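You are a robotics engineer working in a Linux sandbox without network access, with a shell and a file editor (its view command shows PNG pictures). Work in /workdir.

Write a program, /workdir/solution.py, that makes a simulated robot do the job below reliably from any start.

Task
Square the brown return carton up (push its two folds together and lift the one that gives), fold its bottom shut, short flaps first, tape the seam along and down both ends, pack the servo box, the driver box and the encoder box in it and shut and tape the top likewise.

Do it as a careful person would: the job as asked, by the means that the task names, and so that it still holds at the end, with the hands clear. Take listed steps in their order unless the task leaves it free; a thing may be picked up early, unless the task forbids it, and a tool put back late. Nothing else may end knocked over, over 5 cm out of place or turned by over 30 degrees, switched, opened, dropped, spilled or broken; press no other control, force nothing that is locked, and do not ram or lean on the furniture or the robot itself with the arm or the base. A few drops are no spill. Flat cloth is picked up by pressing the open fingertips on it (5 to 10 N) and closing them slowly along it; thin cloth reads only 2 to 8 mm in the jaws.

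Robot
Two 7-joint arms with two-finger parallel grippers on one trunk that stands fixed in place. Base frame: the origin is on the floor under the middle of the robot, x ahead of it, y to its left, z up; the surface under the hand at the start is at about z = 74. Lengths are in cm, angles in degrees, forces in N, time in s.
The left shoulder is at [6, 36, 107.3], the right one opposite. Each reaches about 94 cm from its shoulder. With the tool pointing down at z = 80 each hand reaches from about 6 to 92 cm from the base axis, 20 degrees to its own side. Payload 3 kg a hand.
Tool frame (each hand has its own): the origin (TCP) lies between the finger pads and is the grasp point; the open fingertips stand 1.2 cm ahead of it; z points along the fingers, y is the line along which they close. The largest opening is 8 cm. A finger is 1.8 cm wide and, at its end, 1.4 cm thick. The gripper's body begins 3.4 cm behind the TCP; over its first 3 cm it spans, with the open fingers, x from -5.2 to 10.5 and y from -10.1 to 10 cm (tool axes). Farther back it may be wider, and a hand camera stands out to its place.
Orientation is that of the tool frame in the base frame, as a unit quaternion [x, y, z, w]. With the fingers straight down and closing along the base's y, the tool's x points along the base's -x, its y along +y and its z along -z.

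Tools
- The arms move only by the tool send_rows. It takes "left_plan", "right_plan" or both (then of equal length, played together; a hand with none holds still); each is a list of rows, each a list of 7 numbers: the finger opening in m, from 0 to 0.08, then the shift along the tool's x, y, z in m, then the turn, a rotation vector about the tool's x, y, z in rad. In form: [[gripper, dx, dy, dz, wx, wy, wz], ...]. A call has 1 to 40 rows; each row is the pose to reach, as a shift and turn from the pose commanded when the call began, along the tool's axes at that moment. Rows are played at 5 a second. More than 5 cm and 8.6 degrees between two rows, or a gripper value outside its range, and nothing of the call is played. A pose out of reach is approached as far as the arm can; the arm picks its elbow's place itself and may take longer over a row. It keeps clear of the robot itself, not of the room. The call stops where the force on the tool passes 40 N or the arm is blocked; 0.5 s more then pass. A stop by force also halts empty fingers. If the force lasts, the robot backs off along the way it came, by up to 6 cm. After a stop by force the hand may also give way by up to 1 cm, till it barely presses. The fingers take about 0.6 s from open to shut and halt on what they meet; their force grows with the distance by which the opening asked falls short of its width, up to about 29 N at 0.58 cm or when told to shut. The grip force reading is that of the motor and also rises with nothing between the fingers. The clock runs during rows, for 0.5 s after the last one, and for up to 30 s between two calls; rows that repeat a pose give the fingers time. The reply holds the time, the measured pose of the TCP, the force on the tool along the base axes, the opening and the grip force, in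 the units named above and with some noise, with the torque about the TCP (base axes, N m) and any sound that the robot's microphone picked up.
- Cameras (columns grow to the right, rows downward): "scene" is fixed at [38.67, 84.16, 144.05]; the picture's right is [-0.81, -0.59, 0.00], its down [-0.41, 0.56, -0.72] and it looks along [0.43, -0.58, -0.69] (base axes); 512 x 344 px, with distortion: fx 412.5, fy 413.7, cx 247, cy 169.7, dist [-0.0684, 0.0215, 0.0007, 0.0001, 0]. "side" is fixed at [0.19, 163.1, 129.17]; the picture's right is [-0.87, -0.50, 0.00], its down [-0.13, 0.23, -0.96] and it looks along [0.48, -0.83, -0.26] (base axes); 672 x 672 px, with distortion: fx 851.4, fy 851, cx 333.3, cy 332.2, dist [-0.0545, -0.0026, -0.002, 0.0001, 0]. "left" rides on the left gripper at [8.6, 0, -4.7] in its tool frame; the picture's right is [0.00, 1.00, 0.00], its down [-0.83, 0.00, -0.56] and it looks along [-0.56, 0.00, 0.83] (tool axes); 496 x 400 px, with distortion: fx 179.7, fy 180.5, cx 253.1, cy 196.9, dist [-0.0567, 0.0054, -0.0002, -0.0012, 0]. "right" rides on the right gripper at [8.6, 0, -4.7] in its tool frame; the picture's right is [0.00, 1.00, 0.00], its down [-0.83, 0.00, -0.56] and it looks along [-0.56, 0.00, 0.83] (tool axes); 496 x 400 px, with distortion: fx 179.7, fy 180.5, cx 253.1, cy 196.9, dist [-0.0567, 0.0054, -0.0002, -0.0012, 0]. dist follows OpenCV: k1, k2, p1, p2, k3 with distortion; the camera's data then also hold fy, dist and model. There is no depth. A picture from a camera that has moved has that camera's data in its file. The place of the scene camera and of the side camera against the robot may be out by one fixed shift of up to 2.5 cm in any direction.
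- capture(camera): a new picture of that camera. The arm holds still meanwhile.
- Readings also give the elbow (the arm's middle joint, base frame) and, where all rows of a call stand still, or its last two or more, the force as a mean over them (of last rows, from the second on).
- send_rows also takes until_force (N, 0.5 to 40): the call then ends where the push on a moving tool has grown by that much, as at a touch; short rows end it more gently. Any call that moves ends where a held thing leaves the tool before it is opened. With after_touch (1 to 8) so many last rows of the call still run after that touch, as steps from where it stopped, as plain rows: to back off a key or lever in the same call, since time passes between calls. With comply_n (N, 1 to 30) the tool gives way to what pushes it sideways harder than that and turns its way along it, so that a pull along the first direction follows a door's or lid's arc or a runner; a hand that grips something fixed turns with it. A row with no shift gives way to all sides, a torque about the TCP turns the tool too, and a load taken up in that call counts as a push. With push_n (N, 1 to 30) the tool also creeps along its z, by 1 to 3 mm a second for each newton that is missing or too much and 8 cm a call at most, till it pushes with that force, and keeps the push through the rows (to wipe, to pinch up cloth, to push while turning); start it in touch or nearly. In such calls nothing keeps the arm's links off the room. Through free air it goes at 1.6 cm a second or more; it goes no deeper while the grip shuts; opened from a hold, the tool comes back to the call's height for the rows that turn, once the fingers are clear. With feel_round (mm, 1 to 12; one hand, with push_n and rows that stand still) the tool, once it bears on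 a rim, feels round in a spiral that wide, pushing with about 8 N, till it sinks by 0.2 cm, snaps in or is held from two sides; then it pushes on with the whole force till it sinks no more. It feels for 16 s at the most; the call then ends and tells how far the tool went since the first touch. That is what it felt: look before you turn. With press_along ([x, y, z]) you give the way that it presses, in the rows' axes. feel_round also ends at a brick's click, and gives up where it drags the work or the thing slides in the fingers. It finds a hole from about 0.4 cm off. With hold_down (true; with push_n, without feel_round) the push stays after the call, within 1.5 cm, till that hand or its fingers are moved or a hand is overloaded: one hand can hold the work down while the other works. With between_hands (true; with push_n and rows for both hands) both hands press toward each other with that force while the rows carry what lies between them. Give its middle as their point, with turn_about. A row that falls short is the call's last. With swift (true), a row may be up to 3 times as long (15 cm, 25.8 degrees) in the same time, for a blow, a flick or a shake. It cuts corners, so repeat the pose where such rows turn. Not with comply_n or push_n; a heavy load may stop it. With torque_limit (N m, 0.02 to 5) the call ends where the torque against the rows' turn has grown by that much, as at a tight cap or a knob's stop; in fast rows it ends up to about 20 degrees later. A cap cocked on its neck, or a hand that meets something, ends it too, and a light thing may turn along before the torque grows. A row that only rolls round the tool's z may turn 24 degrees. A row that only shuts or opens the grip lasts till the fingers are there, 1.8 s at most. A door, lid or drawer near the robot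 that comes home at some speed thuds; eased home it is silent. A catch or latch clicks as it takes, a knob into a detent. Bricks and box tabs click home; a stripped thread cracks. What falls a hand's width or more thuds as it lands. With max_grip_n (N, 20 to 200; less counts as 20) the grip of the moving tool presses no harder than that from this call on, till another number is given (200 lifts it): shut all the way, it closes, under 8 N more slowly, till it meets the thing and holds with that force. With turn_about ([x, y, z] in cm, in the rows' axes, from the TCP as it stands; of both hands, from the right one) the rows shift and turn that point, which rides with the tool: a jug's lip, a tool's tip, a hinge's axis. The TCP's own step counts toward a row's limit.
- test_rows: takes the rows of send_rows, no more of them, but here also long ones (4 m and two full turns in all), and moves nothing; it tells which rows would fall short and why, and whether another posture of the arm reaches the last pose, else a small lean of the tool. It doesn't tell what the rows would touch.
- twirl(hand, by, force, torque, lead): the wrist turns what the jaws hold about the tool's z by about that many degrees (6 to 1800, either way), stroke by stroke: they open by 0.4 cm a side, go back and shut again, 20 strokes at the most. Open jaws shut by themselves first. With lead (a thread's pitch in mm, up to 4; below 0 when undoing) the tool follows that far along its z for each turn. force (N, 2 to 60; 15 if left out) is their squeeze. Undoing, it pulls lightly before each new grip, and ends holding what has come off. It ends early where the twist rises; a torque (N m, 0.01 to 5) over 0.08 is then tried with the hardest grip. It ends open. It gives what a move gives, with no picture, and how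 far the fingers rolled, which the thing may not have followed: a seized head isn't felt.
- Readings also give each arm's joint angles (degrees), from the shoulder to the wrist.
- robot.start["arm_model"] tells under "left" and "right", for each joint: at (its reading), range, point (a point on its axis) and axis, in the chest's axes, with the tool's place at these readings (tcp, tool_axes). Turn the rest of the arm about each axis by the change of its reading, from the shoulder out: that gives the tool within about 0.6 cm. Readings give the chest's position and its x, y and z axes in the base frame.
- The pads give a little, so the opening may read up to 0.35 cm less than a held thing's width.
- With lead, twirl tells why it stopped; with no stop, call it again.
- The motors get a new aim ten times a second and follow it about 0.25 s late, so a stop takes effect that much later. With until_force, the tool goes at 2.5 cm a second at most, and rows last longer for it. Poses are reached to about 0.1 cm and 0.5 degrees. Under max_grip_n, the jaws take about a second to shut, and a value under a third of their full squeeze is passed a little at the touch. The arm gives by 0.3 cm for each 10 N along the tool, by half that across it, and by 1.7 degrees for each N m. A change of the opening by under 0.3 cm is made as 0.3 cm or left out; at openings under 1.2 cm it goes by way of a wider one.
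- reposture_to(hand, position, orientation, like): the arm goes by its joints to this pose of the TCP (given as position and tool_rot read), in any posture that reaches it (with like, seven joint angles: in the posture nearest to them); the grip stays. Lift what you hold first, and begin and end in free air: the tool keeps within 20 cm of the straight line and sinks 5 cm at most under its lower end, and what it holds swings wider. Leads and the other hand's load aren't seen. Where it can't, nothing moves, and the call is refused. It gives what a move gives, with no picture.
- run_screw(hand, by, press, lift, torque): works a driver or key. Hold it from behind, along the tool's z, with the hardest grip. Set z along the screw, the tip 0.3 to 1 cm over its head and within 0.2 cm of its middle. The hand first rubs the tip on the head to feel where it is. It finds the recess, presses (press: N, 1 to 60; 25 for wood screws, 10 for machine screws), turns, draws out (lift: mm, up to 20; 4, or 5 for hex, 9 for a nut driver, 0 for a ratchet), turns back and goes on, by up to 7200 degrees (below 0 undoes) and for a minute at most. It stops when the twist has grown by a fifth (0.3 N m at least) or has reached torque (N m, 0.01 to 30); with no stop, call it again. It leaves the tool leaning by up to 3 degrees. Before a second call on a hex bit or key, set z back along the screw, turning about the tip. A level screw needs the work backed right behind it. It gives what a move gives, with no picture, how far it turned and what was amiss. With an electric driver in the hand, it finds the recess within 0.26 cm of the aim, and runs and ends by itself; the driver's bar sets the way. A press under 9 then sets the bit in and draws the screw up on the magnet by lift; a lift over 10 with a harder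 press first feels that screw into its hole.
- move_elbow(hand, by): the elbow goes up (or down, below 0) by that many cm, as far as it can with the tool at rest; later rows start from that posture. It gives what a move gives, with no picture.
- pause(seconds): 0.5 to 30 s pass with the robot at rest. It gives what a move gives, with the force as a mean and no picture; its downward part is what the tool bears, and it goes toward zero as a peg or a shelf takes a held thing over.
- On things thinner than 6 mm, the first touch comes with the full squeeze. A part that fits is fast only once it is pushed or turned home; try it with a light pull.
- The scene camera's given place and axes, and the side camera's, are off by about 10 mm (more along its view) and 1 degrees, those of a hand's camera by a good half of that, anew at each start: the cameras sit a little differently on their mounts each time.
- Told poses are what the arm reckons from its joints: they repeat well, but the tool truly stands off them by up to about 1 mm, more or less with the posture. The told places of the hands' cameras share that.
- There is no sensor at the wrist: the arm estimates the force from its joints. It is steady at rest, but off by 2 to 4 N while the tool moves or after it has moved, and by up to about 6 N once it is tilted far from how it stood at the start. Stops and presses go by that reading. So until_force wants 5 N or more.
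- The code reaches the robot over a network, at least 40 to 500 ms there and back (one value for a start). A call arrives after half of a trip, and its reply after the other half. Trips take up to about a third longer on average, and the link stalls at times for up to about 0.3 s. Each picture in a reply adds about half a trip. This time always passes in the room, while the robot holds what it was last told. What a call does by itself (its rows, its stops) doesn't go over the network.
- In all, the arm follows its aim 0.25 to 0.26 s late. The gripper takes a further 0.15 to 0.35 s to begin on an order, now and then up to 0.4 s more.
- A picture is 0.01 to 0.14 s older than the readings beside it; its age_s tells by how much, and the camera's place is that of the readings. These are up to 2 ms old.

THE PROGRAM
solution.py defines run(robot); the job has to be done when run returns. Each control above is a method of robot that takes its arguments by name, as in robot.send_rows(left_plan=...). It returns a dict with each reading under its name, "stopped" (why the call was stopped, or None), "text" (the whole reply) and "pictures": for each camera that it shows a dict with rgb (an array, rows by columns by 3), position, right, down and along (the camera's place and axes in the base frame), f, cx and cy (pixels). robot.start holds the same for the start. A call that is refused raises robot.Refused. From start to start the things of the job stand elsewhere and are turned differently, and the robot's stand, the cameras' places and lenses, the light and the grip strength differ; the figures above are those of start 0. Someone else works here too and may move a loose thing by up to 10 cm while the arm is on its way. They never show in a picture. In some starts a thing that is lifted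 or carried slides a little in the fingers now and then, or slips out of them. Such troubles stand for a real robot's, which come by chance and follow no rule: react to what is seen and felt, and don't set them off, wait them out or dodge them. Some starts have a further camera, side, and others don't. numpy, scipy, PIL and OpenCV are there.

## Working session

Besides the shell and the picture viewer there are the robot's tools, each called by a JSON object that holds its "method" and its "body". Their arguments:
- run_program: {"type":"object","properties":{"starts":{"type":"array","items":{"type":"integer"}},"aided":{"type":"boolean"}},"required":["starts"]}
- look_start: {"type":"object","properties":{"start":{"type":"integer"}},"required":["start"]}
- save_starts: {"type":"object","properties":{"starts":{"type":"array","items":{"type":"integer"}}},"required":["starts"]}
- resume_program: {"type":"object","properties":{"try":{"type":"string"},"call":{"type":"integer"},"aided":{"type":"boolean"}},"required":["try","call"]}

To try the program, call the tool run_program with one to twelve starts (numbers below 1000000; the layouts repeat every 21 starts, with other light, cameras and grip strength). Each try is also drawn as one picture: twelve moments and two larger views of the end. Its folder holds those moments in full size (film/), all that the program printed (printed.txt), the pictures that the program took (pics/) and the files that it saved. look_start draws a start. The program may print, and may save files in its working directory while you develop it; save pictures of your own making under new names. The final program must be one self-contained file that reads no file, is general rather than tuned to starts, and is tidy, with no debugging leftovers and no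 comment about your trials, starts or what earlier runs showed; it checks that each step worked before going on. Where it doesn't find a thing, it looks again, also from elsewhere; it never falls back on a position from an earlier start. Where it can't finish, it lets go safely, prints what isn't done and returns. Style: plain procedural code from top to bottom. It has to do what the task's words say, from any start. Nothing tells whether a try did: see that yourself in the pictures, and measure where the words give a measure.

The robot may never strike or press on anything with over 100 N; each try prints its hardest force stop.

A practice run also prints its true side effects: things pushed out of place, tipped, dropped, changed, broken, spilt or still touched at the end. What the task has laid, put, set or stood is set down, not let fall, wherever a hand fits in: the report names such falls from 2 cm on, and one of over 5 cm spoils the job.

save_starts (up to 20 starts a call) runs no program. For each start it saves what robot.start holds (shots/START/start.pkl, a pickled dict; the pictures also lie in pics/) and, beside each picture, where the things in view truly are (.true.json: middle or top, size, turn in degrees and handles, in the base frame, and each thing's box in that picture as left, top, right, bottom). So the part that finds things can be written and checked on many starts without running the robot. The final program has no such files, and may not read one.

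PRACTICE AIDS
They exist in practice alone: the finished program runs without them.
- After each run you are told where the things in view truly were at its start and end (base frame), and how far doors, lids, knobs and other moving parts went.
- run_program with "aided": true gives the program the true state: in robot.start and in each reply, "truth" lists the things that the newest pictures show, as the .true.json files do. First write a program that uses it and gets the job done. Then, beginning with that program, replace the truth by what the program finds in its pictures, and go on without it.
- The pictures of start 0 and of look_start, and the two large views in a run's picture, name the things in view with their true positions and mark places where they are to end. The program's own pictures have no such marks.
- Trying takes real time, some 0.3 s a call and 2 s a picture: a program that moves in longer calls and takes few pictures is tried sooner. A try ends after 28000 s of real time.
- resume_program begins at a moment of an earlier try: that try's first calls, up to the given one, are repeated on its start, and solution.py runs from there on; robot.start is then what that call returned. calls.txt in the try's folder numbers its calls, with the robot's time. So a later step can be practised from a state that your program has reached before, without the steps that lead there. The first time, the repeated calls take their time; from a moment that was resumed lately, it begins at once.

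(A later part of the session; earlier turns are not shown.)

{"method": "run_program", "body": {"starts": [107,108,109,110,111,112,113,114], "aided": true}}

```text
start 107: the program ran to its end; ended at 1266 s after 525 calls; force stops 0; side effects: none; picture: runs/074_start107/film.png
truly, at the start (base frame, cm): brown return carton middle [74.2, 39.1, 74.2], turned -84.0 degrees; servo box middle [74.1, 72.5, 76.1], turned 40.0 degrees; brown return carton inside top [70.3, 38.7, 81.3], turned -84.0 degrees; driver box middle [78.6, 60.9, 75.5], turned -18.0 degrees; encoder box middle [62.2, -16.1, 75.7], turned 139.0 degrees; red tape gun middle [75.2, 2.4, 76.9], turned 2.0 degrees; brown return carton right bottom flap middle [68.3, 21.4, 74.4], turned to -0.0 degrees (shut 90.0, open 0.0); brown return carton back bottom flap middle [67.6, 24.3, 75.1], turned to 0.0 degrees (shut 90.0, open 0.0); brown return carton left bottom flap middle [66.2, 41.3, 74.8], turned to 0.0 degrees (shut 90.0, open 0.0); brown return carton back wall middle [75.7, 25.2, 75.1], turned to 178.0 degrees (shut 90.0, open 0.0); brown return carton front bottom flap middle [66.1, 38.2, 74.2], turned to 0.0 degrees (shut 90.0, open 0.0); brown return carton back top flap middle [83.8, 26.1, 75.1], turned to 0.0 degrees (shut 90.0, open 0.0); brown return carton left wall middle [73.9, 42.1, 74.8], turned to 2.0 degrees (shut 90.0, open 0.0)
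truly, at the end (base frame, cm): brown return carton middle [70.5, 24.2, 78.7], turned -93.0 degrees; servo box middle [64.0, 30.8, 76.8], turned -2.0 degrees; brown return carton inside top [63.3, 24.5, 74.8], turned -93.0 degrees; driver box middle [63.5, 18.2, 76.2], turned 177.0 degrees; encoder box middle [63.9, 23.6, 76.2], turned -1.0 degrees; brown return carton left top flap middle [63.7, 31.0, 82.9], turned to 89.7 degrees (shut 90.0, open 0.0); brown return carton left wall middle [63.8, 34.5, 78.7], turned to 88.7 degrees (shut 90.0, open 0.0); brown return carton back top flap middle [59.7, 24.4, 83.3], turned to 89.7 degrees (shut 90.0, open 0.0); brown return carton front top flap middle [66.9, 24.4, 83.3], turned to 89.9 degrees (shut 90.0, open 0.0); brown return carton back wall middle [56.1, 24.5, 78.7], turned to 91.3 degrees (shut 90.0, open 0.0); brown return carton left bottom flap middle [63.7, 31.0, 74.5], turned to 89.7 degrees (shut 90.0, open 0.0); brown return carton right top flap middle [63.0, 17.8, 82.9], turned to 89.7 degrees (shut 90.0, open 0.0); brown return carton back bottom flap middle [59.7, 24.4, 74.2], turned to 90.0 degrees (shut 90.0, open 0.0); brown return carton front bottom flap middle [66.9, 24.4, 74.2], turned to 90.0 degrees (shut 90.0, open 0.0); red tape gun middle [75.2, 2.5, 76.9], turned 2.0 degrees; brown return carton right wall middle [62.9, 14.2, 78.7], turned to 88.7 degrees (shut 90.0, open 0.0)
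truly, parts that move: brown return carton right bottom flap turns from 90 (shut) to 0 (open) degrees: -0 at the start, -0 to 155.6 on the way, 89.7 at the end; brown return carton back bottom flap turns from 90 (shut) to 0 (open) degrees: 0 at the start, 0 to 90.5 on the way, 90 at the end; brown return carton left bottom flap turns from 90 (shut) to 0 (open) degrees: 0 at the start, 0 to 160.9 on the way, 89.7 at the end; brown return carton back wall turns from 90 (shut) to 0 (open) degrees: 178 at the start, 45 to 178 on the way, 91.3 at the end; brown return carton front bottom flap turns from 90 (shut) to 0 (open) degrees: 0 at the start, 0 to 90.4 on the way, 90 at the end; brown return carton back top flap turns from 90 (shut) to 0 (open) degrees: 0 at the start, -102.9 to 89.7 on the way, 89.7 at the end; brown return carton left wall turns from 90 (shut) to 0 (open) degrees: 2 at the start, 2 to 135 on the way, 88.7 at the end; brown return carton left top flap turns from 90 (shut) to 0 (open) degrees: 0 at the start, -138.6 to 122.9 on the way, 89.7 at the end
While 14: 312 the encoder box has been moved
While 16: 366 stopped in row 10 (right hand): the held thing left the tool; the comm
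DONE

start 108: the program ran to its end; ended at 1211 s after 522 calls; force stops 1, the hardest at 40 N; side effects: none; picture: runs/074_start108/film.png
truly, at the start (base frame, cm): brown return carton middle [76.3, 31.4, 74.2], turned -100.0 degrees; servo box middle [84.7, 63.9, 76.1], turned -99.0 degrees; brown return carton inside top [72.4, 32.1, 81.3], turned -100.0 degrees; driver box middle [65.4, 50.8, 75.5], turned 36.0 degrees; encoder box middle [81.5, -23.2, 75.7], turned -162.0 degrees; brown return carton right bottom flap middle [65.9, 15.9, 74.4], turned to -0.0 degrees (shut 90.0, open 0.0); red tape gun middle [76.4, -4.1, 76.9], turned 18.0 degrees; brown return carton back bottom flap middle [66.0, 19.0, 75.1], turned to 0.0 degrees (shut 90.0, open 0.0); brown return carton right wall middle [73.5, 14.6, 74.4], turned to 2.0 degrees (shut 90.0, open 0.0); brown return carton back wall middle [74.0, 17.6, 75.1], turned to 178.0 degrees (shut 90.0, open 0.0); brown return carton right top flap middle [81.2, 13.4, 74.4], turned to -0.0 degrees (shut 90.0, open 0.0); brown return carton back top flap middle [82.0, 16.3, 75.1], turned to 0.0 degrees (shut 90.0, open 0.0); brown return carton front bottom flap middle [68.3, 32.8, 74.2], turned to 0.0 degrees (shut 90.0, open 0.0); brown return carton left bottom flap middle [69.2, 35.7, 74.8], turned to 0.0 degrees (shut 90.0, open 0.0); brown return carton left wall middle [76.8, 34.4, 74.8], turned to 2.0 degrees (shut 90.0, open 0.0); brown return carton front top flap middle [84.4, 30.1, 74.2], turned to 0.0 degrees (shut 90.0, open 0.0)
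truly, at the end (base frame, cm): servo box middle [64.1, 24.7, 76.8], turned 0.0 degrees; brown return carton inside top [63.6, 18.4, 74.8], turned -92.0 degrees; driver box middle [63.8, 12.0, 76.2], turned 178.0 degrees; encoder box middle [64.2, 17.6, 76.2], turned 178.0 degrees; brown return carton left top flap middle [63.9, 24.9, 82.9], turned to 90.0 degrees (shut 90.0, open 0.0); brown return carton left wall middle [63.9, 28.5, 78.7], turned to 88.6 degrees (shut 90.0, open 0.0); brown return carton back top flap middle [60.0, 18.2, 83.3], turned to 90.3 degrees (shut 90.0, open 0.0); brown return carton front top flap middle [67.2, 18.3, 83.3], turned to 90.2 degrees (shut 90.0, open 0.0); brown return carton left bottom flap middle [63.9, 24.9, 74.5], turned to 89.7 degrees (shut 90.0, open 0.0); brown return carton right top flap middle [63.4, 11.7, 82.9], turned to 90.0 degrees (shut 90.0, open 0.0); brown return carton right wall middle [63.3, 8.1, 78.7], turned to 88.6 degrees (shut 90.0, open 0.0); brown return carton back wall middle [56.4, 18.3, 78.7], turned to 91.4 degrees (shut 90.0, open 0.0); red tape gun middle [76.4, -4.2, 76.9], turned 19.0 degrees; brown return carton back bottom flap middle [60.0, 18.2, 74.2], turned to 90.0 degrees (shut 90.0, open 0.0); brown return carton front bottom flap middle [67.2, 18.3, 74.2], turned to 90.0 degrees (shut 90.0, open 0.0); brown return carton right bottom flap middle [63.4, 11.7, 74.5], turned to 89.7 degrees (shut 90.0, open 0.0)
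truly, parts that move: brown return carton right bottom flap turns from 90 (shut) to 0 (open) degrees: -0 at the start, -0 to 155.5 on the way, 89.7 at the end; brown return carton back bottom flap turns from 90 (shut) to 0 (open) degrees: 0 at the start, 0 to 90.5 on the way, 90 at the end; brown return carton right wall turns from 90 (shut) to 0 (open) degrees: 2 at the start, 2 to 135 on the way, 88.6 at the end; brown return carton back wall turns from 90 (shut) to 0 (open) degrees: 178 at the start, 45 to 178 on the way, 91.4 at the end; brown return carton right top flap turns from 90 (shut) to 0 (open) degrees: -0 at the start, -136.6 to 126.3 on the way, 90 at the end; brown return carton back top flap turns from 90 (shut) to 0 (open) degrees: 0 at the start, -105.8 to 90.3 on the way, 90.3 at the end; brown return carton front bottom flap turns from 90 (shut) to 0 (open) degrees: 0 at the start, 0 to 90.6 on the way, 90 at the end; brown return carton left bottom flap turns from 90 (shut) to 0 (open) degrees: 0 at the start, 0 to 161.2 on the way, 89.7 at the end
While 12: 255 stopped in row 13 (left hand): the held thing left the tool; the comma
While 12: 278 stopped in row 18 (left hand): the held thing left the tool; the comma
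While 12: 328 the servo box did not go into the carton
DONE

start 109: the program ran to its end; ended at 1031 s after 434 calls; force stops 0; side effects: none; picture: runs/074_start109/film.png
truly, at the start (base frame, cm): brown return carton middle [66.5, 30.1, 74.2], turned -84.0 degrees; servo box middle [68.6, 54.4, 76.1], turned 173.0 degrees; brown return carton inside top [62.6, 29.7, 81.3], turned -84.0 degrees; driver box middle [85.1, 47.5, 75.5], turned 121.0 degrees; encoder box middle [73.4, -17.2, 75.7], turned -152.0 degrees; red tape gun middle [75.8, -3.3, 76.9], turned -4.0 degrees; brown return carton right bottom flap middle [60.4, 12.4, 74.4], turned to -0.0 degrees (shut 90.0, open 0.0); brown return carton left bottom flap middle [58.5, 32.3, 74.8], turned to 0.0 degrees (shut 90.0, open 0.0); brown return carton back bottom flap middle [59.8, 15.4, 75.1], turned to 0.0 degrees (shut 90.0, open 0.0); brown return carton right wall middle [68.1, 13.1, 74.4], turned to 2.0 degrees (shut 90.0, open 0.0); brown return carton front bottom flap middle [58.4, 29.3, 74.2], turned to 0.0 degrees (shut 90.0, open 0.0); brown return carton back wall middle [67.9, 16.1, 75.1], turned to 178.0 degrees (shut 90.0, open 0.0); brown return carton left wall middle [66.2, 33.1, 74.8], turned to 2.0 degrees (shut 90.0, open 0.0); brown return carton right top flap middle [75.9, 13.9, 74.4], turned to -0.0 degrees (shut 90.0, open 0.0); brown return carton back top flap middle [76.0, 16.9, 75.1], turned to 0.0 degrees (shut 90.0, open 0.0); brown return carton left top flap middle [73.9, 33.8, 74.8], turned to 0.0 degrees (shut 90.0, open 0.0)
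truly, at the end (base frame, cm): servo box middle [64.3, 25.5, 76.8], turned 0.0 degrees; brown return carton inside top [63.9, 19.0, 74.8], turned -91.0 degrees; driver box middle [64.3, 13.3, 76.2], turned -2.0 degrees; encoder box middle [64.2, 18.5, 76.1], turned -1.0 degrees; brown return carton left top flap middle [64.1, 25.5, 82.9], turned to 90.0 degrees (shut 90.0, open 0.0); brown return carton left wall middle [64.1, 29.1, 78.7], turned to 88.7 degrees (shut 90.0, open 0.0); brown return carton back top flap middle [60.2, 18.8, 83.3], turned to 90.3 degrees (shut 90.0, open 0.0); brown return carton front top flap middle [67.5, 19.0, 83.3], turned to 90.3 degrees (shut 90.0, open 0.0); brown return carton left bottom flap middle [64.1, 25.5, 74.5], turned to 89.7 degrees (shut 90.0, open 0.0); brown return carton back wall middle [56.7, 18.9, 78.7], turned to 91.3 degrees (shut 90.0, open 0.0); brown return carton right top flap middle [63.6, 12.3, 82.9], turned to 90.0 degrees (shut 90.0, open 0.0); brown return carton right wall middle [63.6, 8.7, 78.7], turned to 88.7 degrees (shut 90.0, open 0.0); red tape gun middle [75.9, -3.2, 76.9], turned -3.0 degrees; brown return carton back bottom flap middle [60.2, 18.8, 74.2], turned to 90.0 degrees (shut 90.0, open 0.0); brown return carton front bottom flap middle [67.5, 19.0, 74.2], turned to 90.0 degrees (shut 90.0, open 0.0); brown return carton right bottom flap middle [63.6, 12.3, 74.5], turned to 89.7 degrees (shut 90.0, open 0.0)
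truly, parts that move: brown return carton right bottom flap turns from 90 (shut) to 0 (open) degrees: -0 at the start, -0 to 163.3 on the way, 89.7 at the end; brown return carton left bottom flap turns from 90 (shut) to 0 (open) degrees: 0 at the start, 0 to 160.4 on the way, 89.7 at the end; brown return carton back bottom flap turns from 90 (shut) to 0 (open) degrees: 0 at the start, 0 to 90.6 on the way, 90 at the end; brown return carton right wall turns from 90 (shut) to 0 (open) degrees: 2 at the start, 2 to 135 on the way, 88.7 at the end; brown return carton front bottom flap turns from 90 (shut) to 0 (open) degrees: 0 at the start, 0 to 90.7 on the way, 90 at the end; brown return carton back wall turns from 90 (shut) to 0 (open) degrees: 178 at the start, 45 to 178 on the way, 91.3 at the end; brown return carton left wall turns from 90 (shut) to 0 (open) degrees: 2 at the start, 2 to 135 on the way, 88.7 at the end; brown return carton right top flap turns from 90 (shut) to 0 (open) degrees: -0 at the start, -134.9 to 127.9 on the way, 90 at the end
While 7: 117 the short flaps did not stay in
DONE

start 110: the program ran to its end; ended at 725 s after 284 calls; force stops 1, the hardest at 47 N; side effects: none; picture: runs/074_start110/film.png
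truly, at the start (base frame, cm): servo box middle [66.8, 55.7, 76.1], turned 105.0 degrees; brown return carton inside top [62.5, 32.7, 81.3], turned -82.0 degrees; driver box middle [72.5, 69.2, 75.5], turned 136.0 degrees; encoder box middle [76.6, -14.9, 75.7], turned 79.0 degrees; brown return carton right bottom flap middle [61.1, 15.3, 74.4], turned to -0.0 degrees (shut 90.0, open 0.0); red tape gun middle [72.0, 3.9, 76.9], turned 1.0 degrees; brown return carton back bottom flap middle [60.3, 18.3, 75.1], turned to 0.0 degrees (shut 90.0, open 0.0); brown return carton right wall middle [68.7, 16.4, 74.4], turned to 2.0 degrees (shut 90.0, open 0.0); brown return carton back wall middle [68.3, 19.4, 75.1], turned to 178.0 degrees (shut 90.0, open 0.0); brown return carton back top flap middle [76.4, 20.5, 75.1], turned to 0.0 degrees (shut 90.0, open 0.0); brown return carton front bottom flap middle [58.4, 32.1, 74.2], turned to 0.0 degrees (shut 90.0, open 0.0); brown return carton left bottom flap middle [58.4, 35.2, 74.8], turned to 0.0 degrees (shut 90.0, open 0.0)
truly, at the end (base frame, cm): brown return carton middle [81.7, 9.9, 78.7], turned -107.0 degrees; servo box middle [66.8, 55.7, 76.1], turned 105.0 degrees; brown return carton inside top [74.8, 12.0, 74.8], turned -107.0 degrees; driver box middle [72.5, 69.2, 75.5], turned 136.0 degrees; encoder box middle [60.2, -18.6, 75.7], turned 0.0 degrees; brown return carton front top flap middle [82.3, 9.7, 86.8], turned to -10.0 degrees (shut 90.0, open 0.0); brown return carton left top flap middle [78.5, 24.7, 84.1], turned to -71.1 degrees (shut 90.0, open 0.0); brown return carton back top flap middle [65.1, 14.3, 85.6], turned to -50.8 degrees (shut 90.0, open 0.0); brown return carton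 left wall middle [77.7, 21.4, 78.7], turned to 87.3 degrees (shut 90.0, open 0.0); brown return carton back wall middle [67.8, 13.5, 78.7], turned to 92.7 degrees (shut 90.0, open 0.0); brown return carton left bottom flap middle [76.8, 18.0, 74.8], turned to 93.4 degrees (shut 90.0, open 0.0); brown return carton front bottom flap middle [78.3, 10.9, 74.2], turned to 90.4 degrees (shut 90.0, open 0.0); brown return carton back bottom flap middle [71.2, 12.4, 74.2], turned to 90.3 degrees (shut 90.0, open 0.0); brown return carton right top flap middle [70.9, -1.3, 84.1], turned to -70.6 degrees (shut 90.0, open 0.0); brown return carton right wall middle [71.8, 1.9, 78.7], turned to 87.3 degrees (shut 90.0, open 0.0); brown return carton right bottom flap middle [72.7, 5.4, 74.6], turned to 90.8 degrees (shut 90.0, open 0.0)
truly, parts that move: brown return carton right bottom flap turns from 90 (shut) to 0 (open) degrees: -0 at the start, -0 to 156.3 on the way, 90.8 at the end; brown return carton back bottom flap turns from 90 (shut) to 0 (open) degrees: 0 at the start, 0 to 90.5 on the way, 90.3 at the end; brown return carton right wall turns from 90 (shut) to 0 (open) degrees: 2 at the start, 2 to 135 on the way, 87.3 at the end; brown return carton back wall turns from 90 (shut) to 0 (open) degrees: 178 at the start, 45 to 178 on the way, 92.7 at the end; brown return carton back top flap turns from 90 (shut) to 0 (open) degrees: 0 at the start, -95.5 to 7.5 on the way, -50.8 at the end; brown return carton front bottom flap turns from 90 (shut) to 0 (open) degrees: 0 at the start, 0 to 90.5 on the way, 90.4 at the end; brown return carton left bottom flap turns from 90 (shut) to 0 (open) degrees: 0 at the start, 0 to 160.4 on the way, 93.4 at the end; brown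 return carton left wall turns from 90 (shut) to 0 (open) degrees: 2 at the start, 2 to 135 on the way, 87.3 at the end
While 11: 259 the top flaps did not stay open
While 11: 266 stopped in row 20 (left hand): the force on the tool passed its limit 
While 11: 277 the left hand fell short of its place
END 11 RuntimeError('the left hand fell short of its place')

start 111: the program ran to its end; ended at 846 s after 375 calls; force stops 0; side effects: none; picture: runs/074_start111/film.png
truly, at the start (base frame, cm): brown return carton middle [73.8, 34.0, 74.2], turned -99.0 degrees; servo box middle [65.6, 67.5, 76.1], turned 174.0 degrees; brown return carton inside top [69.9, 34.6, 81.3], turned -99.0 degrees; driver box middle [84.7, 67.3, 75.5], turned -116.0 degrees; encoder box middle [74.3, -18.6, 75.7], turned 60.0 degrees; brown return carton right bottom flap middle [63.5, 18.5, 74.4], turned to -0.0 degrees (shut 90.0, open 0.0); brown return carton right wall middle [71.1, 17.2, 74.4], turned to 2.0 degrees (shut 90.0, open 0.0); brown return carton back bottom flap middle [63.5, 21.5, 75.1], turned to 0.0 degrees (shut 90.0, open 0.0); red tape gun middle [82.2, -1.8, 76.9], turned 3.0 degrees; brown return carton left bottom flap middle [66.6, 38.2, 74.8], turned to 0.0 degrees (shut 90.0, open 0.0); brown return carton back wall middle [71.6, 20.2, 75.1], turned to 178.0 degrees (shut 90.0, open 0.0); brown return carton front bottom flap middle [65.8, 35.3, 74.2], turned to 0.0 degrees (shut 90.0, open 0.0); brown return carton back top flap middle [79.6, 18.9, 75.1], turned to 0.0 degrees (shut 90.0, open 0.0); brown return carton left wall middle [74.3, 37.0, 74.8], turned to 2.0 degrees (shut 90.0, open 0.0)
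truly, at the end (base frame, cm): brown return carton middle [75.2, 14.7, 78.7], turned -94.0 degrees; servo box middle [69.1, 21.3, 76.8], turned -4.0 degrees; brown return carton inside top [68.0, 15.1, 74.8], turned -94.0 degrees; driver box middle [74.2, 75.9, 75.5], turned 180.0 degrees; encoder box middle [65.6, -18.5, 75.7], turned 0.0 degrees; brown return carton right top flap middle [67.3, 1.3, 84.0], turned to -72.5 degrees (shut 90.0, open 0.0); brown return carton right wall middle [67.4, 4.7, 78.7], turned to 88.1 degrees (shut 90.0, open 0.0); brown return carton back top flap middle [58.0, 15.3, 85.4], turned to -53.4 degrees (shut 90.0, open 0.0); brown return carton right bottom flap middle [67.5, 8.3, 74.6], turned to 90.2 degrees (shut 90.0, open 0.0); brown return carton back wall middle [60.8, 15.1, 78.7], turned to 91.9 degrees (shut 90.0, open 0.0); brown return carton front top flap middle [77.9, 14.5, 85.6], turned to -49.6 degrees (shut 90.0, open 0.0)
truly, parts that move: brown return carton right bottom flap turns from 90 (shut) to 0 (open) degrees: -0 at the start, -0 to 152.3 on the way, 90.2 at the end; brown return carton right wall turns from 90 (shut) to 0 (open) degrees: 2 at the start, 2 to 135 on the way, 88.1 at the end; brown return carton back bottom flap turns from 90 (shut) to 0 (open) degrees: 0 at the start, 0 to 90.4 on the way, 90.3 at the end; brown return carton left bottom flap turns from 90 (shut) to 0 (open) degrees: 0 at the start, 0 to 161.3 on the way, 90 at the end; brown return carton back wall turns from 90 (shut) to 0 (open) degrees: 178 at the start, 45 to 178 on the way, 91.9 at the end; brown return carton front bottom flap turns from 90 (shut) to 0 (open) degrees: 0 at the start, 0 to 90.5 on the way, 90.3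 at the end; brown return carton back top flap turns from 90 (shut) to 0 (open) degrees: 0 at the start, -104.7 to 3.6 on the way, -53.4 at the end; brown return carton left wall turns from 90 (shut) to 0 (open) degrees: 2 at the start, 2 to 135 on the way, 88.1 at the end
While 13: 293 the driver box is out of reach
While 13: 321 the driver box is out of reach
While 13: 348 the driver box is out of reach
END 13 RuntimeError('the driver box is out of reach')

start 112: the program ran to its end; ended at 1196 s after 454 calls; force stops 0; side effects: none; picture: runs/074_start112/film.png
truly, at the start (base frame, cm): brown return carton middle [73.1, 33.3, 74.2], turned -113.0 degrees; servo box middle [63.8, 52.3, 76.1], turned 94.0 degrees; brown return carton inside top [69.5, 34.8, 81.3], turned -113.0 degrees; driver box middle [79.0, 62.4, 75.5], turned 155.0 degrees; encoder box middle [80.3, -22.4, 75.7], turned -132.0 degrees; brown return carton front bottom flap middle [65.7, 36.5, 74.2], turned to 0.0 degrees (shut 90.0, open 0.0); brown return carton left bottom flap middle [67.2, 39.1, 74.8], turned to 0.0 degrees (shut 90.0, open 0.0); brown return carton back bottom flap middle [60.2, 23.6, 75.1], turned to 0.0 degrees (shut 90.0, open 0.0); brown return carton right bottom flap middle [59.3, 20.7, 74.4], turned to -0.0 degrees (shut 90.0, open 0.0); brown return carton left wall middle [74.3, 36.0, 74.8], turned to 2.0 degrees (shut 90.0, open 0.0); brown return carton back wall middle [67.6, 20.4, 75.1], turned to 178.0 degrees (shut 90.0, open 0.0); brown return carton right wall middle [66.4, 17.6, 74.4], turned to 2.0 degrees (shut 90.0, open 0.0)
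truly, at the end (base frame, cm): brown return carton middle [70.7, 18.1, 78.7], turned -92.0 degrees; servo box middle [64.2, 24.2, 76.8], turned 2.0 degrees; brown return carton inside top [63.5, 18.3, 74.8], turned -92.0 degrees; driver box middle [64.0, 11.9, 76.2], turned -2.0 degrees; encoder box middle [63.4, 17.1, 76.2], turned -2.0 degrees; brown return carton left top flap middle [63.7, 24.8, 82.9], turned to 90.0 degrees (shut 90.0, open 0.0); brown return carton left wall middle [63.8, 28.4, 78.7], turned to 89.2 degrees (shut 90.0, open 0.0); brown return carton back top flap middle [59.9, 18.2, 83.3], turned to 89.8 degrees (shut 90.0, open 0.0); brown return carton front top flap middle [67.1, 18.2, 83.3], turned to 90.3 degrees (shut 90.0, open 0.0); red tape gun middle [71.7, -3.7, 76.9], turned 0.0 degrees; brown return carton right top flap middle [63.3, 11.6, 82.9], turned to 90.0 degrees (shut 90.0, open 0.0); brown return carton left bottom flap middle [63.7, 24.8, 74.5], turned to 89.7 degrees (shut 90.0, open 0.0); brown return carton right wall middle [63.2, 8.0, 78.7], turned to 89.2 degrees (shut 90.0, open 0.0); brown return carton back wall middle [56.3, 18.3, 78.7], turned to 90.8 degrees (shut 90.0, open 0.0); brown return carton back bottom flap middle [59.9, 18.2, 74.2], turned to 90.0 degrees (shut 90.0, open 0.0); brown return carton front bottom flap middle [67.1, 18.2, 74.2], turned to 90.0 degrees (shut 90.0, open 0.0)
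truly, parts that move: brown return carton front bottom flap turns from 90 (shut) to 0 (open) degrees: 0 at the start, 0 to 90.7 on the way, 90 at the end; brown return carton left bottom flap turns from 90 (shut) to 0 (open) degrees: 0 at the start, 0 to 155.5 on the way, 89.7 at the end; brown return carton back bottom flap turns from 90 (shut) to 0 (open) degrees: 0 at the start, 0 to 90.5 on the way, 90 at the end; brown return carton right bottom flap turns from 90 (shut) to 0 (open) degrees: -0 at the start, -0 to 155.7 on the way, 89.7 at the end; brown return carton left wall turns from 90 (shut) to 0 (open) degrees: 2 at the start, 2 to 135 on the way, 89.2 at the end; brown return carton back wall turns from 90 (shut) to 0 (open) degrees: 178 at the start, 45 to 178 on the way, 90.8 at the end; brown return carton right wall turns from 90 (shut) to 0 (open) degrees: 2 at the start, 2 to 135 on the way, 89.2 at the end; brown return carton left top flap turns from 90 (shut) to 0 (open) degrees: 0 at the start, -137.5 to 122.9 on the way, 90 at the end
While 4: 44 the tape gun has been moved
DONE

start 113: the program ran to its end; ended at 711 s after 281 calls; force stops 0; side effects: none; picture: runs/074_start113/film.png
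truly, at the start (base frame, cm): brown return carton middle [73.6, 28.4, 74.2], turned -85.0 degrees; servo box middle [75.4, 51.1, 76.1], turned -178.0 degrees; brown return carton inside top [69.6, 28.1, 81.3], turned -85.0 degrees; driver box middle [82.7, 69.5, 75.5], turned -10.0 degrees; encoder box middle [69.9, -24.6, 75.7], turned -20.0 degrees; brown return carton left bottom flap middle [65.6, 30.8, 74.8], turned to 0.0 degrees (shut 90.0, open 0.0); brown return carton front bottom flap middle [65.5, 27.7, 74.2], turned to 0.0 degrees (shut 90.0, open 0.0); brown return carton right bottom flap middle [67.2, 10.8, 74.4], turned to -0.0 degrees (shut 90.0, open 0.0); brown return carton back bottom flap middle [66.6, 13.8, 75.1], turned to 0.0 degrees (shut 90.0, open 0.0)
truly, at the end (base frame, cm): brown return carton middle [75.9, 13.7, 78.7], turned -93.0 degrees; servo box middle [69.8, 20.3, 76.8], turned -2.0 degrees; brown return carton inside top [68.7, 14.1, 74.8], turned -93.0 degrees; driver box middle [82.7, 69.5, 75.5], turned -10.0 degrees; encoder box middle [69.9, -24.6, 75.7], turned -20.0 degrees; brown return carton right top flap middle [68.2, 0.3, 84.0], turned to -72.9 degrees (shut 90.0, open 0.0); brown return carton right wall middle [68.2, 3.7, 78.7], turned to 88.4 degrees (shut 90.0, open 0.0); brown return carton back top flap middle [58.7, 14.1, 85.5], turned to -51.9 degrees (shut 90.0, open 0.0); brown return carton right bottom flap middle [68.3, 7.3, 74.6], turned to 91.0 degrees (shut 90.0, open 0.0); brown return carton back wall middle [61.5, 14.0, 78.7], turned to 91.6 degrees (shut 90.0, open 0.0); brown return carton left top flap middle [69.2, 27.4, 84.0], turned to -71.7 degrees (shut 90.0, open 0.0); brown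 return carton front top flap middle [78.5, 13.6, 85.7], turned to -48.4 degrees (shut 90.0, open 0.0)
truly, parts that move: brown return carton left bottom flap turns from 90 (shut) to 0 (open) degrees: 0 at the start, 0 to 159.3 on the way, 90.1 at the end; brown return carton front bottom flap turns from 90 (shut) to 0 (open) degrees: 0 at the start, 0 to 90.6 on the way, 90.4 at the end; brown return carton right bottom flap turns from 90 (shut) to 0 (open) degrees: -0 at the start, -0 to 153.5 on the way, 91 at the end; brown return carton back bottom flap turns from 90 (shut) to 0 (open) degrees: 0 at the start, 0 to 90.4 on the way, 90.3 at the end; brown return carton left wall turns from 90 (shut) to 0 (open) degrees: 2 at the start, 2 to 135 on the way, 88.4 at the end; brown return carton left top flap turns from 90 (shut) to 0 (open) degrees: 0 at the start, -136.8 to 0 on the way, -71.7 at the end; brown return carton front top flap turns from 90 (shut) to 0 (open) degrees: 0 at the start, -93 to 21.2 on the way, -48.4 at the end; brown return carton back wall turns from 90 (shut) to 0 (open) degrees: 178 at the start, 45 to 178 on the way, 91.6 at the end
While 13: 260 the driver box is out of reach
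While 13: 267 the driver box is out of reach
While 13: 274 the driver box is out of reach
END 13 RuntimeError('the driver box is out of reach')

start 114: the program ran to its end; ended at 1113 s after 455 calls; force stops 0; side effects: none; picture: runs/074_start114/film.png
truly, at the start (base frame, cm): servo box middle [69.0, 61.1, 76.1], turned -105.0 degrees; brown return carton inside top [66.8, 41.6, 81.3], turned -88.0 degrees; driver box middle [69.5, 71.5, 75.5], turned 174.0 degrees; encoder box middle [67.8, -16.4, 75.7], turned -87.0 degrees; red tape gun middle [72.3, 4.1, 76.9], turned -10.0 degrees; brown return carton right bottom flap middle [63.7, 24.5, 74.4], turned to -0.0 degrees (shut 90.0, open 0.0); brown return carton back bottom flap middle [63.2, 27.5, 75.1], turned to 0.0 degrees (shut 90.0, open 0.0); brown return carton right wall middle [71.4, 24.8, 74.4], turned to 2.0 degrees (shut 90.0, open 0.0); brown return carton back wall middle [71.3, 27.8, 75.1], turned to 178.0 degrees (shut 90.0, open 0.0)
truly, at the end (base frame, cm): brown return carton middle [70.5, 25.7, 78.7], turned -93.0 degrees; servo box middle [63.9, 32.3, 76.8], turned 177.0 degrees; brown return carton inside top [63.3, 26.1, 74.8], turned -93.0 degrees; driver box middle [63.2, 19.7, 76.2], turned -4.0 degrees; encoder box middle [63.4, 25.2, 76.2], turned 176.0 degrees; brown return carton left top flap middle [63.8, 32.5, 82.9], turned to 90.0 degrees (shut 90.0, open 0.0); brown return carton left wall middle [63.9, 36.0, 78.7], turned to 87.6 degrees (shut 90.0, open 0.0); brown return carton back top flap middle [59.7, 25.8, 83.3], turned to 90.3 degrees (shut 90.0, open 0.0); brown return carton front top flap middle [66.9, 25.9, 83.3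], turned to 90.3 degrees (shut 90.0, open 0.0); brown return carton back wall middle [56.1, 26.0, 78.7], turned to 92.4 degrees (shut 90.0, open 0.0); brown return carton left bottom flap middle [63.8, 32.5, 74.5], turned to 89.7 degrees (shut 90.0, open 0.0); brown return carton right top flap middle [62.8, 19.3, 82.9], turned to 90.0 degrees (shut 90.0, open 0.0); brown return carton back bottom flap middle [59.7, 25.8, 74.2], turned to 90.0 degrees (shut 90.0, open 0.0); brown return carton front bottom flap middle [66.9, 25.9, 74.2], turned to 90.0 degrees (shut 90.0, open 0.0); red tape gun middle [72.2, 4.1, 76.9], turned -10.0 degrees; brown return carton right wall middle [62.7, 15.7, 78.7], turned to 87.6 degrees (shut 90.0, open 0.0)
truly, parts that move: brown return carton right bottom flap turns from 90 (shut) to 0 (open) degrees: -0 at the start, -0 to 159 on the way, 89.7 at the end; brown return carton back bottom flap turns from 90 (shut) to 0 (open) degrees: 0 at the start, 0 to 90.5 on the way, 90 at the end; brown return carton right wall turns from 90 (shut) to 0 (open) degrees: 2 at the start, 2 to 135 on the way, 87.6 at the end; brown return carton back wall turns from 90 (shut) to 0 (open) degrees: 178 at the start, 45 to 178 on the way, 92.4 at the end; brown return carton left bottom flap turns from 90 (shut) to 0 (open) degrees: 0 at the start, 0 to 153.5 on the way, 89.7 at the end; brown return carton front bottom flap turns from 90 (shut) to 0 (open) degrees: 0 at the start, 0 to 90.5 on the way, 90 at the end; brown return carton left wall turns from 90 (shut) to 0 (open) degrees: 2 at the start, 2 to 135 on the way, 87.6 at the end; brown return carton left top flap turns from 90 (shut) to 0 (open) degrees: 0 at the start, -135.1 to 122.9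 on the way, 90 at the end
While 8: 143 the tape gun has been moved
DONE
```

```bash
cd /workdir; dev/sm 074 | cut -c1-170; sed -n '/#### 10 /,/TROUBLE/p' runs/074_start110/log.txt | grep -vE "carton_views|rest|raise_el" | cut -c1-190
```

```text
074_start107 17 t=1266 penc26 top18 slide 1.7 slides 4 grip 43.1
  T@14 call 311: 14 312 the encoder box has been moved
  S@16 366 tape_seam:1441 R ng left the tool; the commanded pose is now the measured one
  T@16 call 366: 16 366 stopped in row 10 (right hand): the held thing left the tool; the commanded pose is now the mea
  E@16   carton top [58.65 16.65] 91 sh2 s0.23 [90 86 47  2] err [-6.86 19.06] -75.5 true [87, 87, 45, 43]
  E@16   carton top [64.69  0.9 ] 148 sh-3 s0.18 [89 74 40 49] err [-0.83  3.31] -18.1 true [87, 87, 45, 43]
074_start108 17 t=1211 bot51 inser44 slide 0.5 slides 5 grip 28.6
  T@12 call 255: 12 255 stopped in row 13 (left hand): the held thing left the tool; the commanded pose is now the meas
  S@12 278 pack:890 L66.3,3 ng left the tool; the commanded pose is now the measured one
  T@12 call 278: 12 278 stopped in row 18 (left hand): the held thing left the tool; the commanded pose is now the meas
  E@12   found inside servo box [67.2 11.8 79.4] s0.47 err [ -0.32 -24.8 ] 75.4
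  T@12 call 328: 12 328 the servo box did not go into the carton
  E@12   found inside servo box [66.  10.3 78.2] s0.44 err [ -1.4  -26.27] 74.2
074_start109 17 t=1031 penc63 tap61 bot49 top50 slide 0.4 slides 4 grip 22.2
  T@7 call 115: 7 117 the short flaps did not stay in
  E@14   found inside driver box [ 63.7   9.8 178.1] s0.88 err [-0.01  0.99] 1.1
074_start110 11 t=568 top40 slide 0.5 slides 3 grip 29.4
  E@5   found flat carton [63.84 18.57] -90 s0.85 err [-3.53 -7.7 ] -7.6
  T@11 call 257: 11 259 the top flaps did not stay open
  T@11 call 266: 11 266 stopped in row 20 (left hand): the force on the tool passed its limit at 47 N (the readings are
  E@11   carton top [72.63 12.14] 79 sh4 s0.40 [-71 -69 -54 -25] err [-2.11  0.46] 6.5 true [-71, -71, -10, -51]
  E@11   carton top [72.58 12.14] 79 sh3 s0.41 [-72 -69  47 -25] err [-2.16  0.46] 5.9 true [-71, -71, -10, -51]
  E@11   carton top [72.63 12.14] 79 sh4 s0.40 [-71 -69 -54 -25] err [-2.11  0.46] 6.5 true [-71, -71, -10, -51]
  T@11 call 277: 11 277 the left hand fell short of its place
  T@11 call 284: 11 284 the left hand fell short of its place
  CRASH   File "solution.py", line 1654, in step |     if DEV.tries >= TRIES: raise RuntimeError(str(e)) |                            ^^^^^^^^^^^^^^^^^^^^^^^^^^ | Runtime
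  CRASH   File "solution.py", line 1654, in step |     if DEV.tries >= TRIES: raise RuntimeError(str(e)) |                            ^^^^^^^^^^^^^^^^^^^^^^^^^^ | Runtime
074_start111 13 t=640 enc66 penc60 pdri51 slide 0.2 slides 2 grip 32.2
  T@13 call 293: 13 293 the driver box is out of reach
  T@13 call 321: 13 321 the driver box is out of reach
  T@13 call 348: 13 348 the driver box is out of reach
  T@13 call 375: 13 375 the driver box is out of reach
  CRASH   File "solution.py", line 1654, in step |     if DEV.tries >= TRIES: raise RuntimeError(str(e)) |                            ^^^^^^^^^^^^^^^^^^^^^^^^^^ | Runtime
  CRASH   File "solution.py", line 1654, in step |     if DEV.tries >= TRIES: raise RuntimeError(str(e)) |                            ^^^^^^^^^^^^^^^^^^^^^^^^^^ | Runtime
074_start112 17 t=1196 ptap43 hal52 enc64 penc54 slide 0.8 slides 4 grip 36.2
  E@4   found tape gun [71.49 -3.64] -1 s0.75 err [-0.71 -0.04] -0.1
  T@4 call 43: 4 44 the tape gun has been moved
  E@4   found tape gun [71.51 -3.71] 0 s0.76 err [-0.69 -0.11] 1.1
  E@4   found tape gun [81.09 -7.71] -1 s0.72 err [-0.71 -0.11] -0.7
  E@5   carton open [63.43 15.37] 89 sh-21 s0.53 [] err [0.15 1.09] -0.3
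  E@8   found tape gun [81.13 -7.67] -1 s0.71 err [-0.67 -0.07] -0.7
  E@8   found tape gun [81.42 -7.94] -0 s0.74 err [-0.68 -0.24] -0.2
  E@16   found tape gun [81.39 -7.82] 0 s0.73 err [-0.71 -0.12] -1.0
  E@16   found tape gun [70.96 -3.82] -0 s0.74 err [-0.74 -0.12] -0.1
074_start113 13 t=649 seam32 slide 0.2 slides 2 grip 21.9
  T@13 call 259: 13 260 the driver box is out of reach
  T@13 call 266: 13 267 the driver box is out of reach
  T@13 call 273: 13 274 the driver box is out of reach
  T@13 call 280: 13 281 the driver box is out of reach
  CRASH   File "solution.py", line 1654, in step |     if DEV.tries >= TRIES: raise RuntimeError(str(e)) |                            ^^^^^^^^^^^^^^^^^^^^^^^^^^ | Runtime
  CRASH   File "solution.py", line 1654, in step |     if DEV.tries >= TRIES: raise RuntimeError(str(e)) |                            ^^^^^^^^^^^^^^^^^^^^^^^^^^ | Runtime
074_start114 17 t=1113 ptap38 bot15 hal51 slide 0.5 slides 5 grip 43.7
  E@5   found flat carton [63.83 18.72] -85 s0.76 err [ -7.22 -16.09] 2.7
  E@5   found flat carton [63.5  18.27] -89 s0.76 err [ -7.55 -16.54] -1.3
  T@8 call 142: 8 143 the tape gun has been moved
  E@8   carton bottom [58.48 17.04] 95 sh2 s0.18 [89 88 47 -7] err [-7.45 18.31] -79.3 true [92, 96, 47, 46]
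  E@8   carton bottom [68.46  2.6 ] 123 sh-1 s0.15 [90 88 48 33] err [2.52 3.86] -51.2 true [92, 96, 47, 46]
  E@8   carton bottom [63.09 20.43] 111 sh-1 s0.33 [] err [-1.25 -0.62] -11.1 true [92, 96, 90, 90]
#### 10 laying it on its wall t=539
230 roll_over:1082 L61.0,33.2,97.1 F0,2,-1 o2.45 R61.4,2.7,96.9 F3,-4,1 o2.54 q-9,32,36 |   
231 roll_over:1083 L61.0,32.3,84.9 F2,3,-0 o2.45 R61.4,3.6,84.9 F2,-4,1 o2.54 q-5,49,31 |   
232 roll_over:1084 L61.0,30.6,85.0 F1,4,-1 o2.45 R61.3,5.3,84.9 F2,-3,0 o2.54 q-3,50,32 |   
233 roll_over:1087 L61.0,29.8,85.0 F1,7,-1 o2.45 R61.4,6.1,84.9 F3,-6,1 o2.54 q-2,50,32 | C63.4,18.1,88.5_y-90_t180  
234 roll_over:1087 L61.0,29.8,85.0 F2,10,-0 o2.45 R61.4,6.2,84.9 F2,-10,2 o2.52 q-2,50,32 | C63.5,18.1,88.5_y-90_t180  
235 roll_over:1087 | C63.5,18.1,88.6_y-90_t180  
236 roll_over:1092 L66.0,26.8,82.1 F2,11,1 o2.47 R65.9,3.3,82.1 F0,-11,1 o2.57 q0,56,25 | C69.7,15.1,80.0_y-90_t92 lb=95 rb=92  
237 roll_over:1094 L66.1,26.8,81.2 F2,11,3 o2.45 R65.9,3.3,81.1 F0,-9,1 o2.57 q1,57,25 | C69.6,15.1,78.9_y-91_t90  
238 roll_over:1095 L66.0,29.3,81.2 F-0,1,-0 o2.45 R65.8,0.7,81.2 F2,-2,-1 o2.54 q-2,56,25 | C69.5,15.1,78.7_y-91_t90  
239 roll_over:1096 L66.0,30.8,95.2 F2,3,-0 o2.45 R65.9,-0.8,95.1 F4,-2,2 o2.54 q-6,38,27 | [red t_81.7,-7.6,76.9_y1_t0]  
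   carton top [62.4  14.89] 89 sh-1 s0.59 [ 0 -2  6  2] err [ 0.09 -0.01] -0.3 true [0, 0, 0, 5]
#### 11 standing it upright t=568
243 spread_short_flaps:1232 L62.6,22.7,89.6 F1,2,0 R62.3,7.2,89.7 F0,-3,-1 q10,39,29 |   
244 spread_short_flaps:1233 L62.7,27.9,82.5 F0,5,4 R62.2,2.1,82.4 F0,-4,6 | C69.8,14.8,78.7_y-94_t90 lb=94 lt=-137 rt=-136  
245 spread_short_flaps:1234 L62.7,28.4,87.1 F2,2,-1 R62.1,1.6,87.1 F-0,-1,0 q9,37,25 | C69.7,14.8,78.7_y-94_t90 lt=-72 rt=-71  
246 spread_short_flaps:1235 L62.7,28.3,95.1 F2,1,0 R62.1,1.5,95.1 F0,-2,1 q7,29,28 |   
   carton top [62.56 14.93] 86 sh-3 s0.67 [-71 -70   5   2] err [ 0.04 -0.05] -0.1 true [-72, -71, 0, 5]
252 spread_long_flaps:1245 L67.5,19.0,90.0 F1,0,1 q-5,40,25 | fb=90  
253 spread_long_flaps:1245 R57.6,10.9,90.5 F-1,-2,-0 |   
254 spread_long_flaps:1246 L73.4,18.7,84.3 F3,3,8 q-4,44,22 R51.8,11.4,84.1 F-3,-2,4 q18,42,32 | C74.1,12.8,78.7_y-102_t90 bt=-96 ft=-14 lt=-87 rb=91  
255 spread_long_flaps:1247 L71.9,18.7,89.2 F1,1,-0 q-3,47,24 R53.0,11.2,89.5 F0,-2,1 | C75.1,12.6,78.7_y-102_t90 bt=-49 ft=-10 lt=-72  
256 spread_long_flaps:1248 L71.8,18.7,96.2 F-0,1,1 q-3,43,25 R52.9,11.2,96.5 F-2,-2,1 q29,22,20 |   
   carton top [67.92 13.79] 77 sh-3 s0.74 [-72 -70  -8 -48] err [-0.09  0.02] -0.7 true [-72, -71, -10, -49]
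TROUBLE 11 259 the top flaps did not stay open
```

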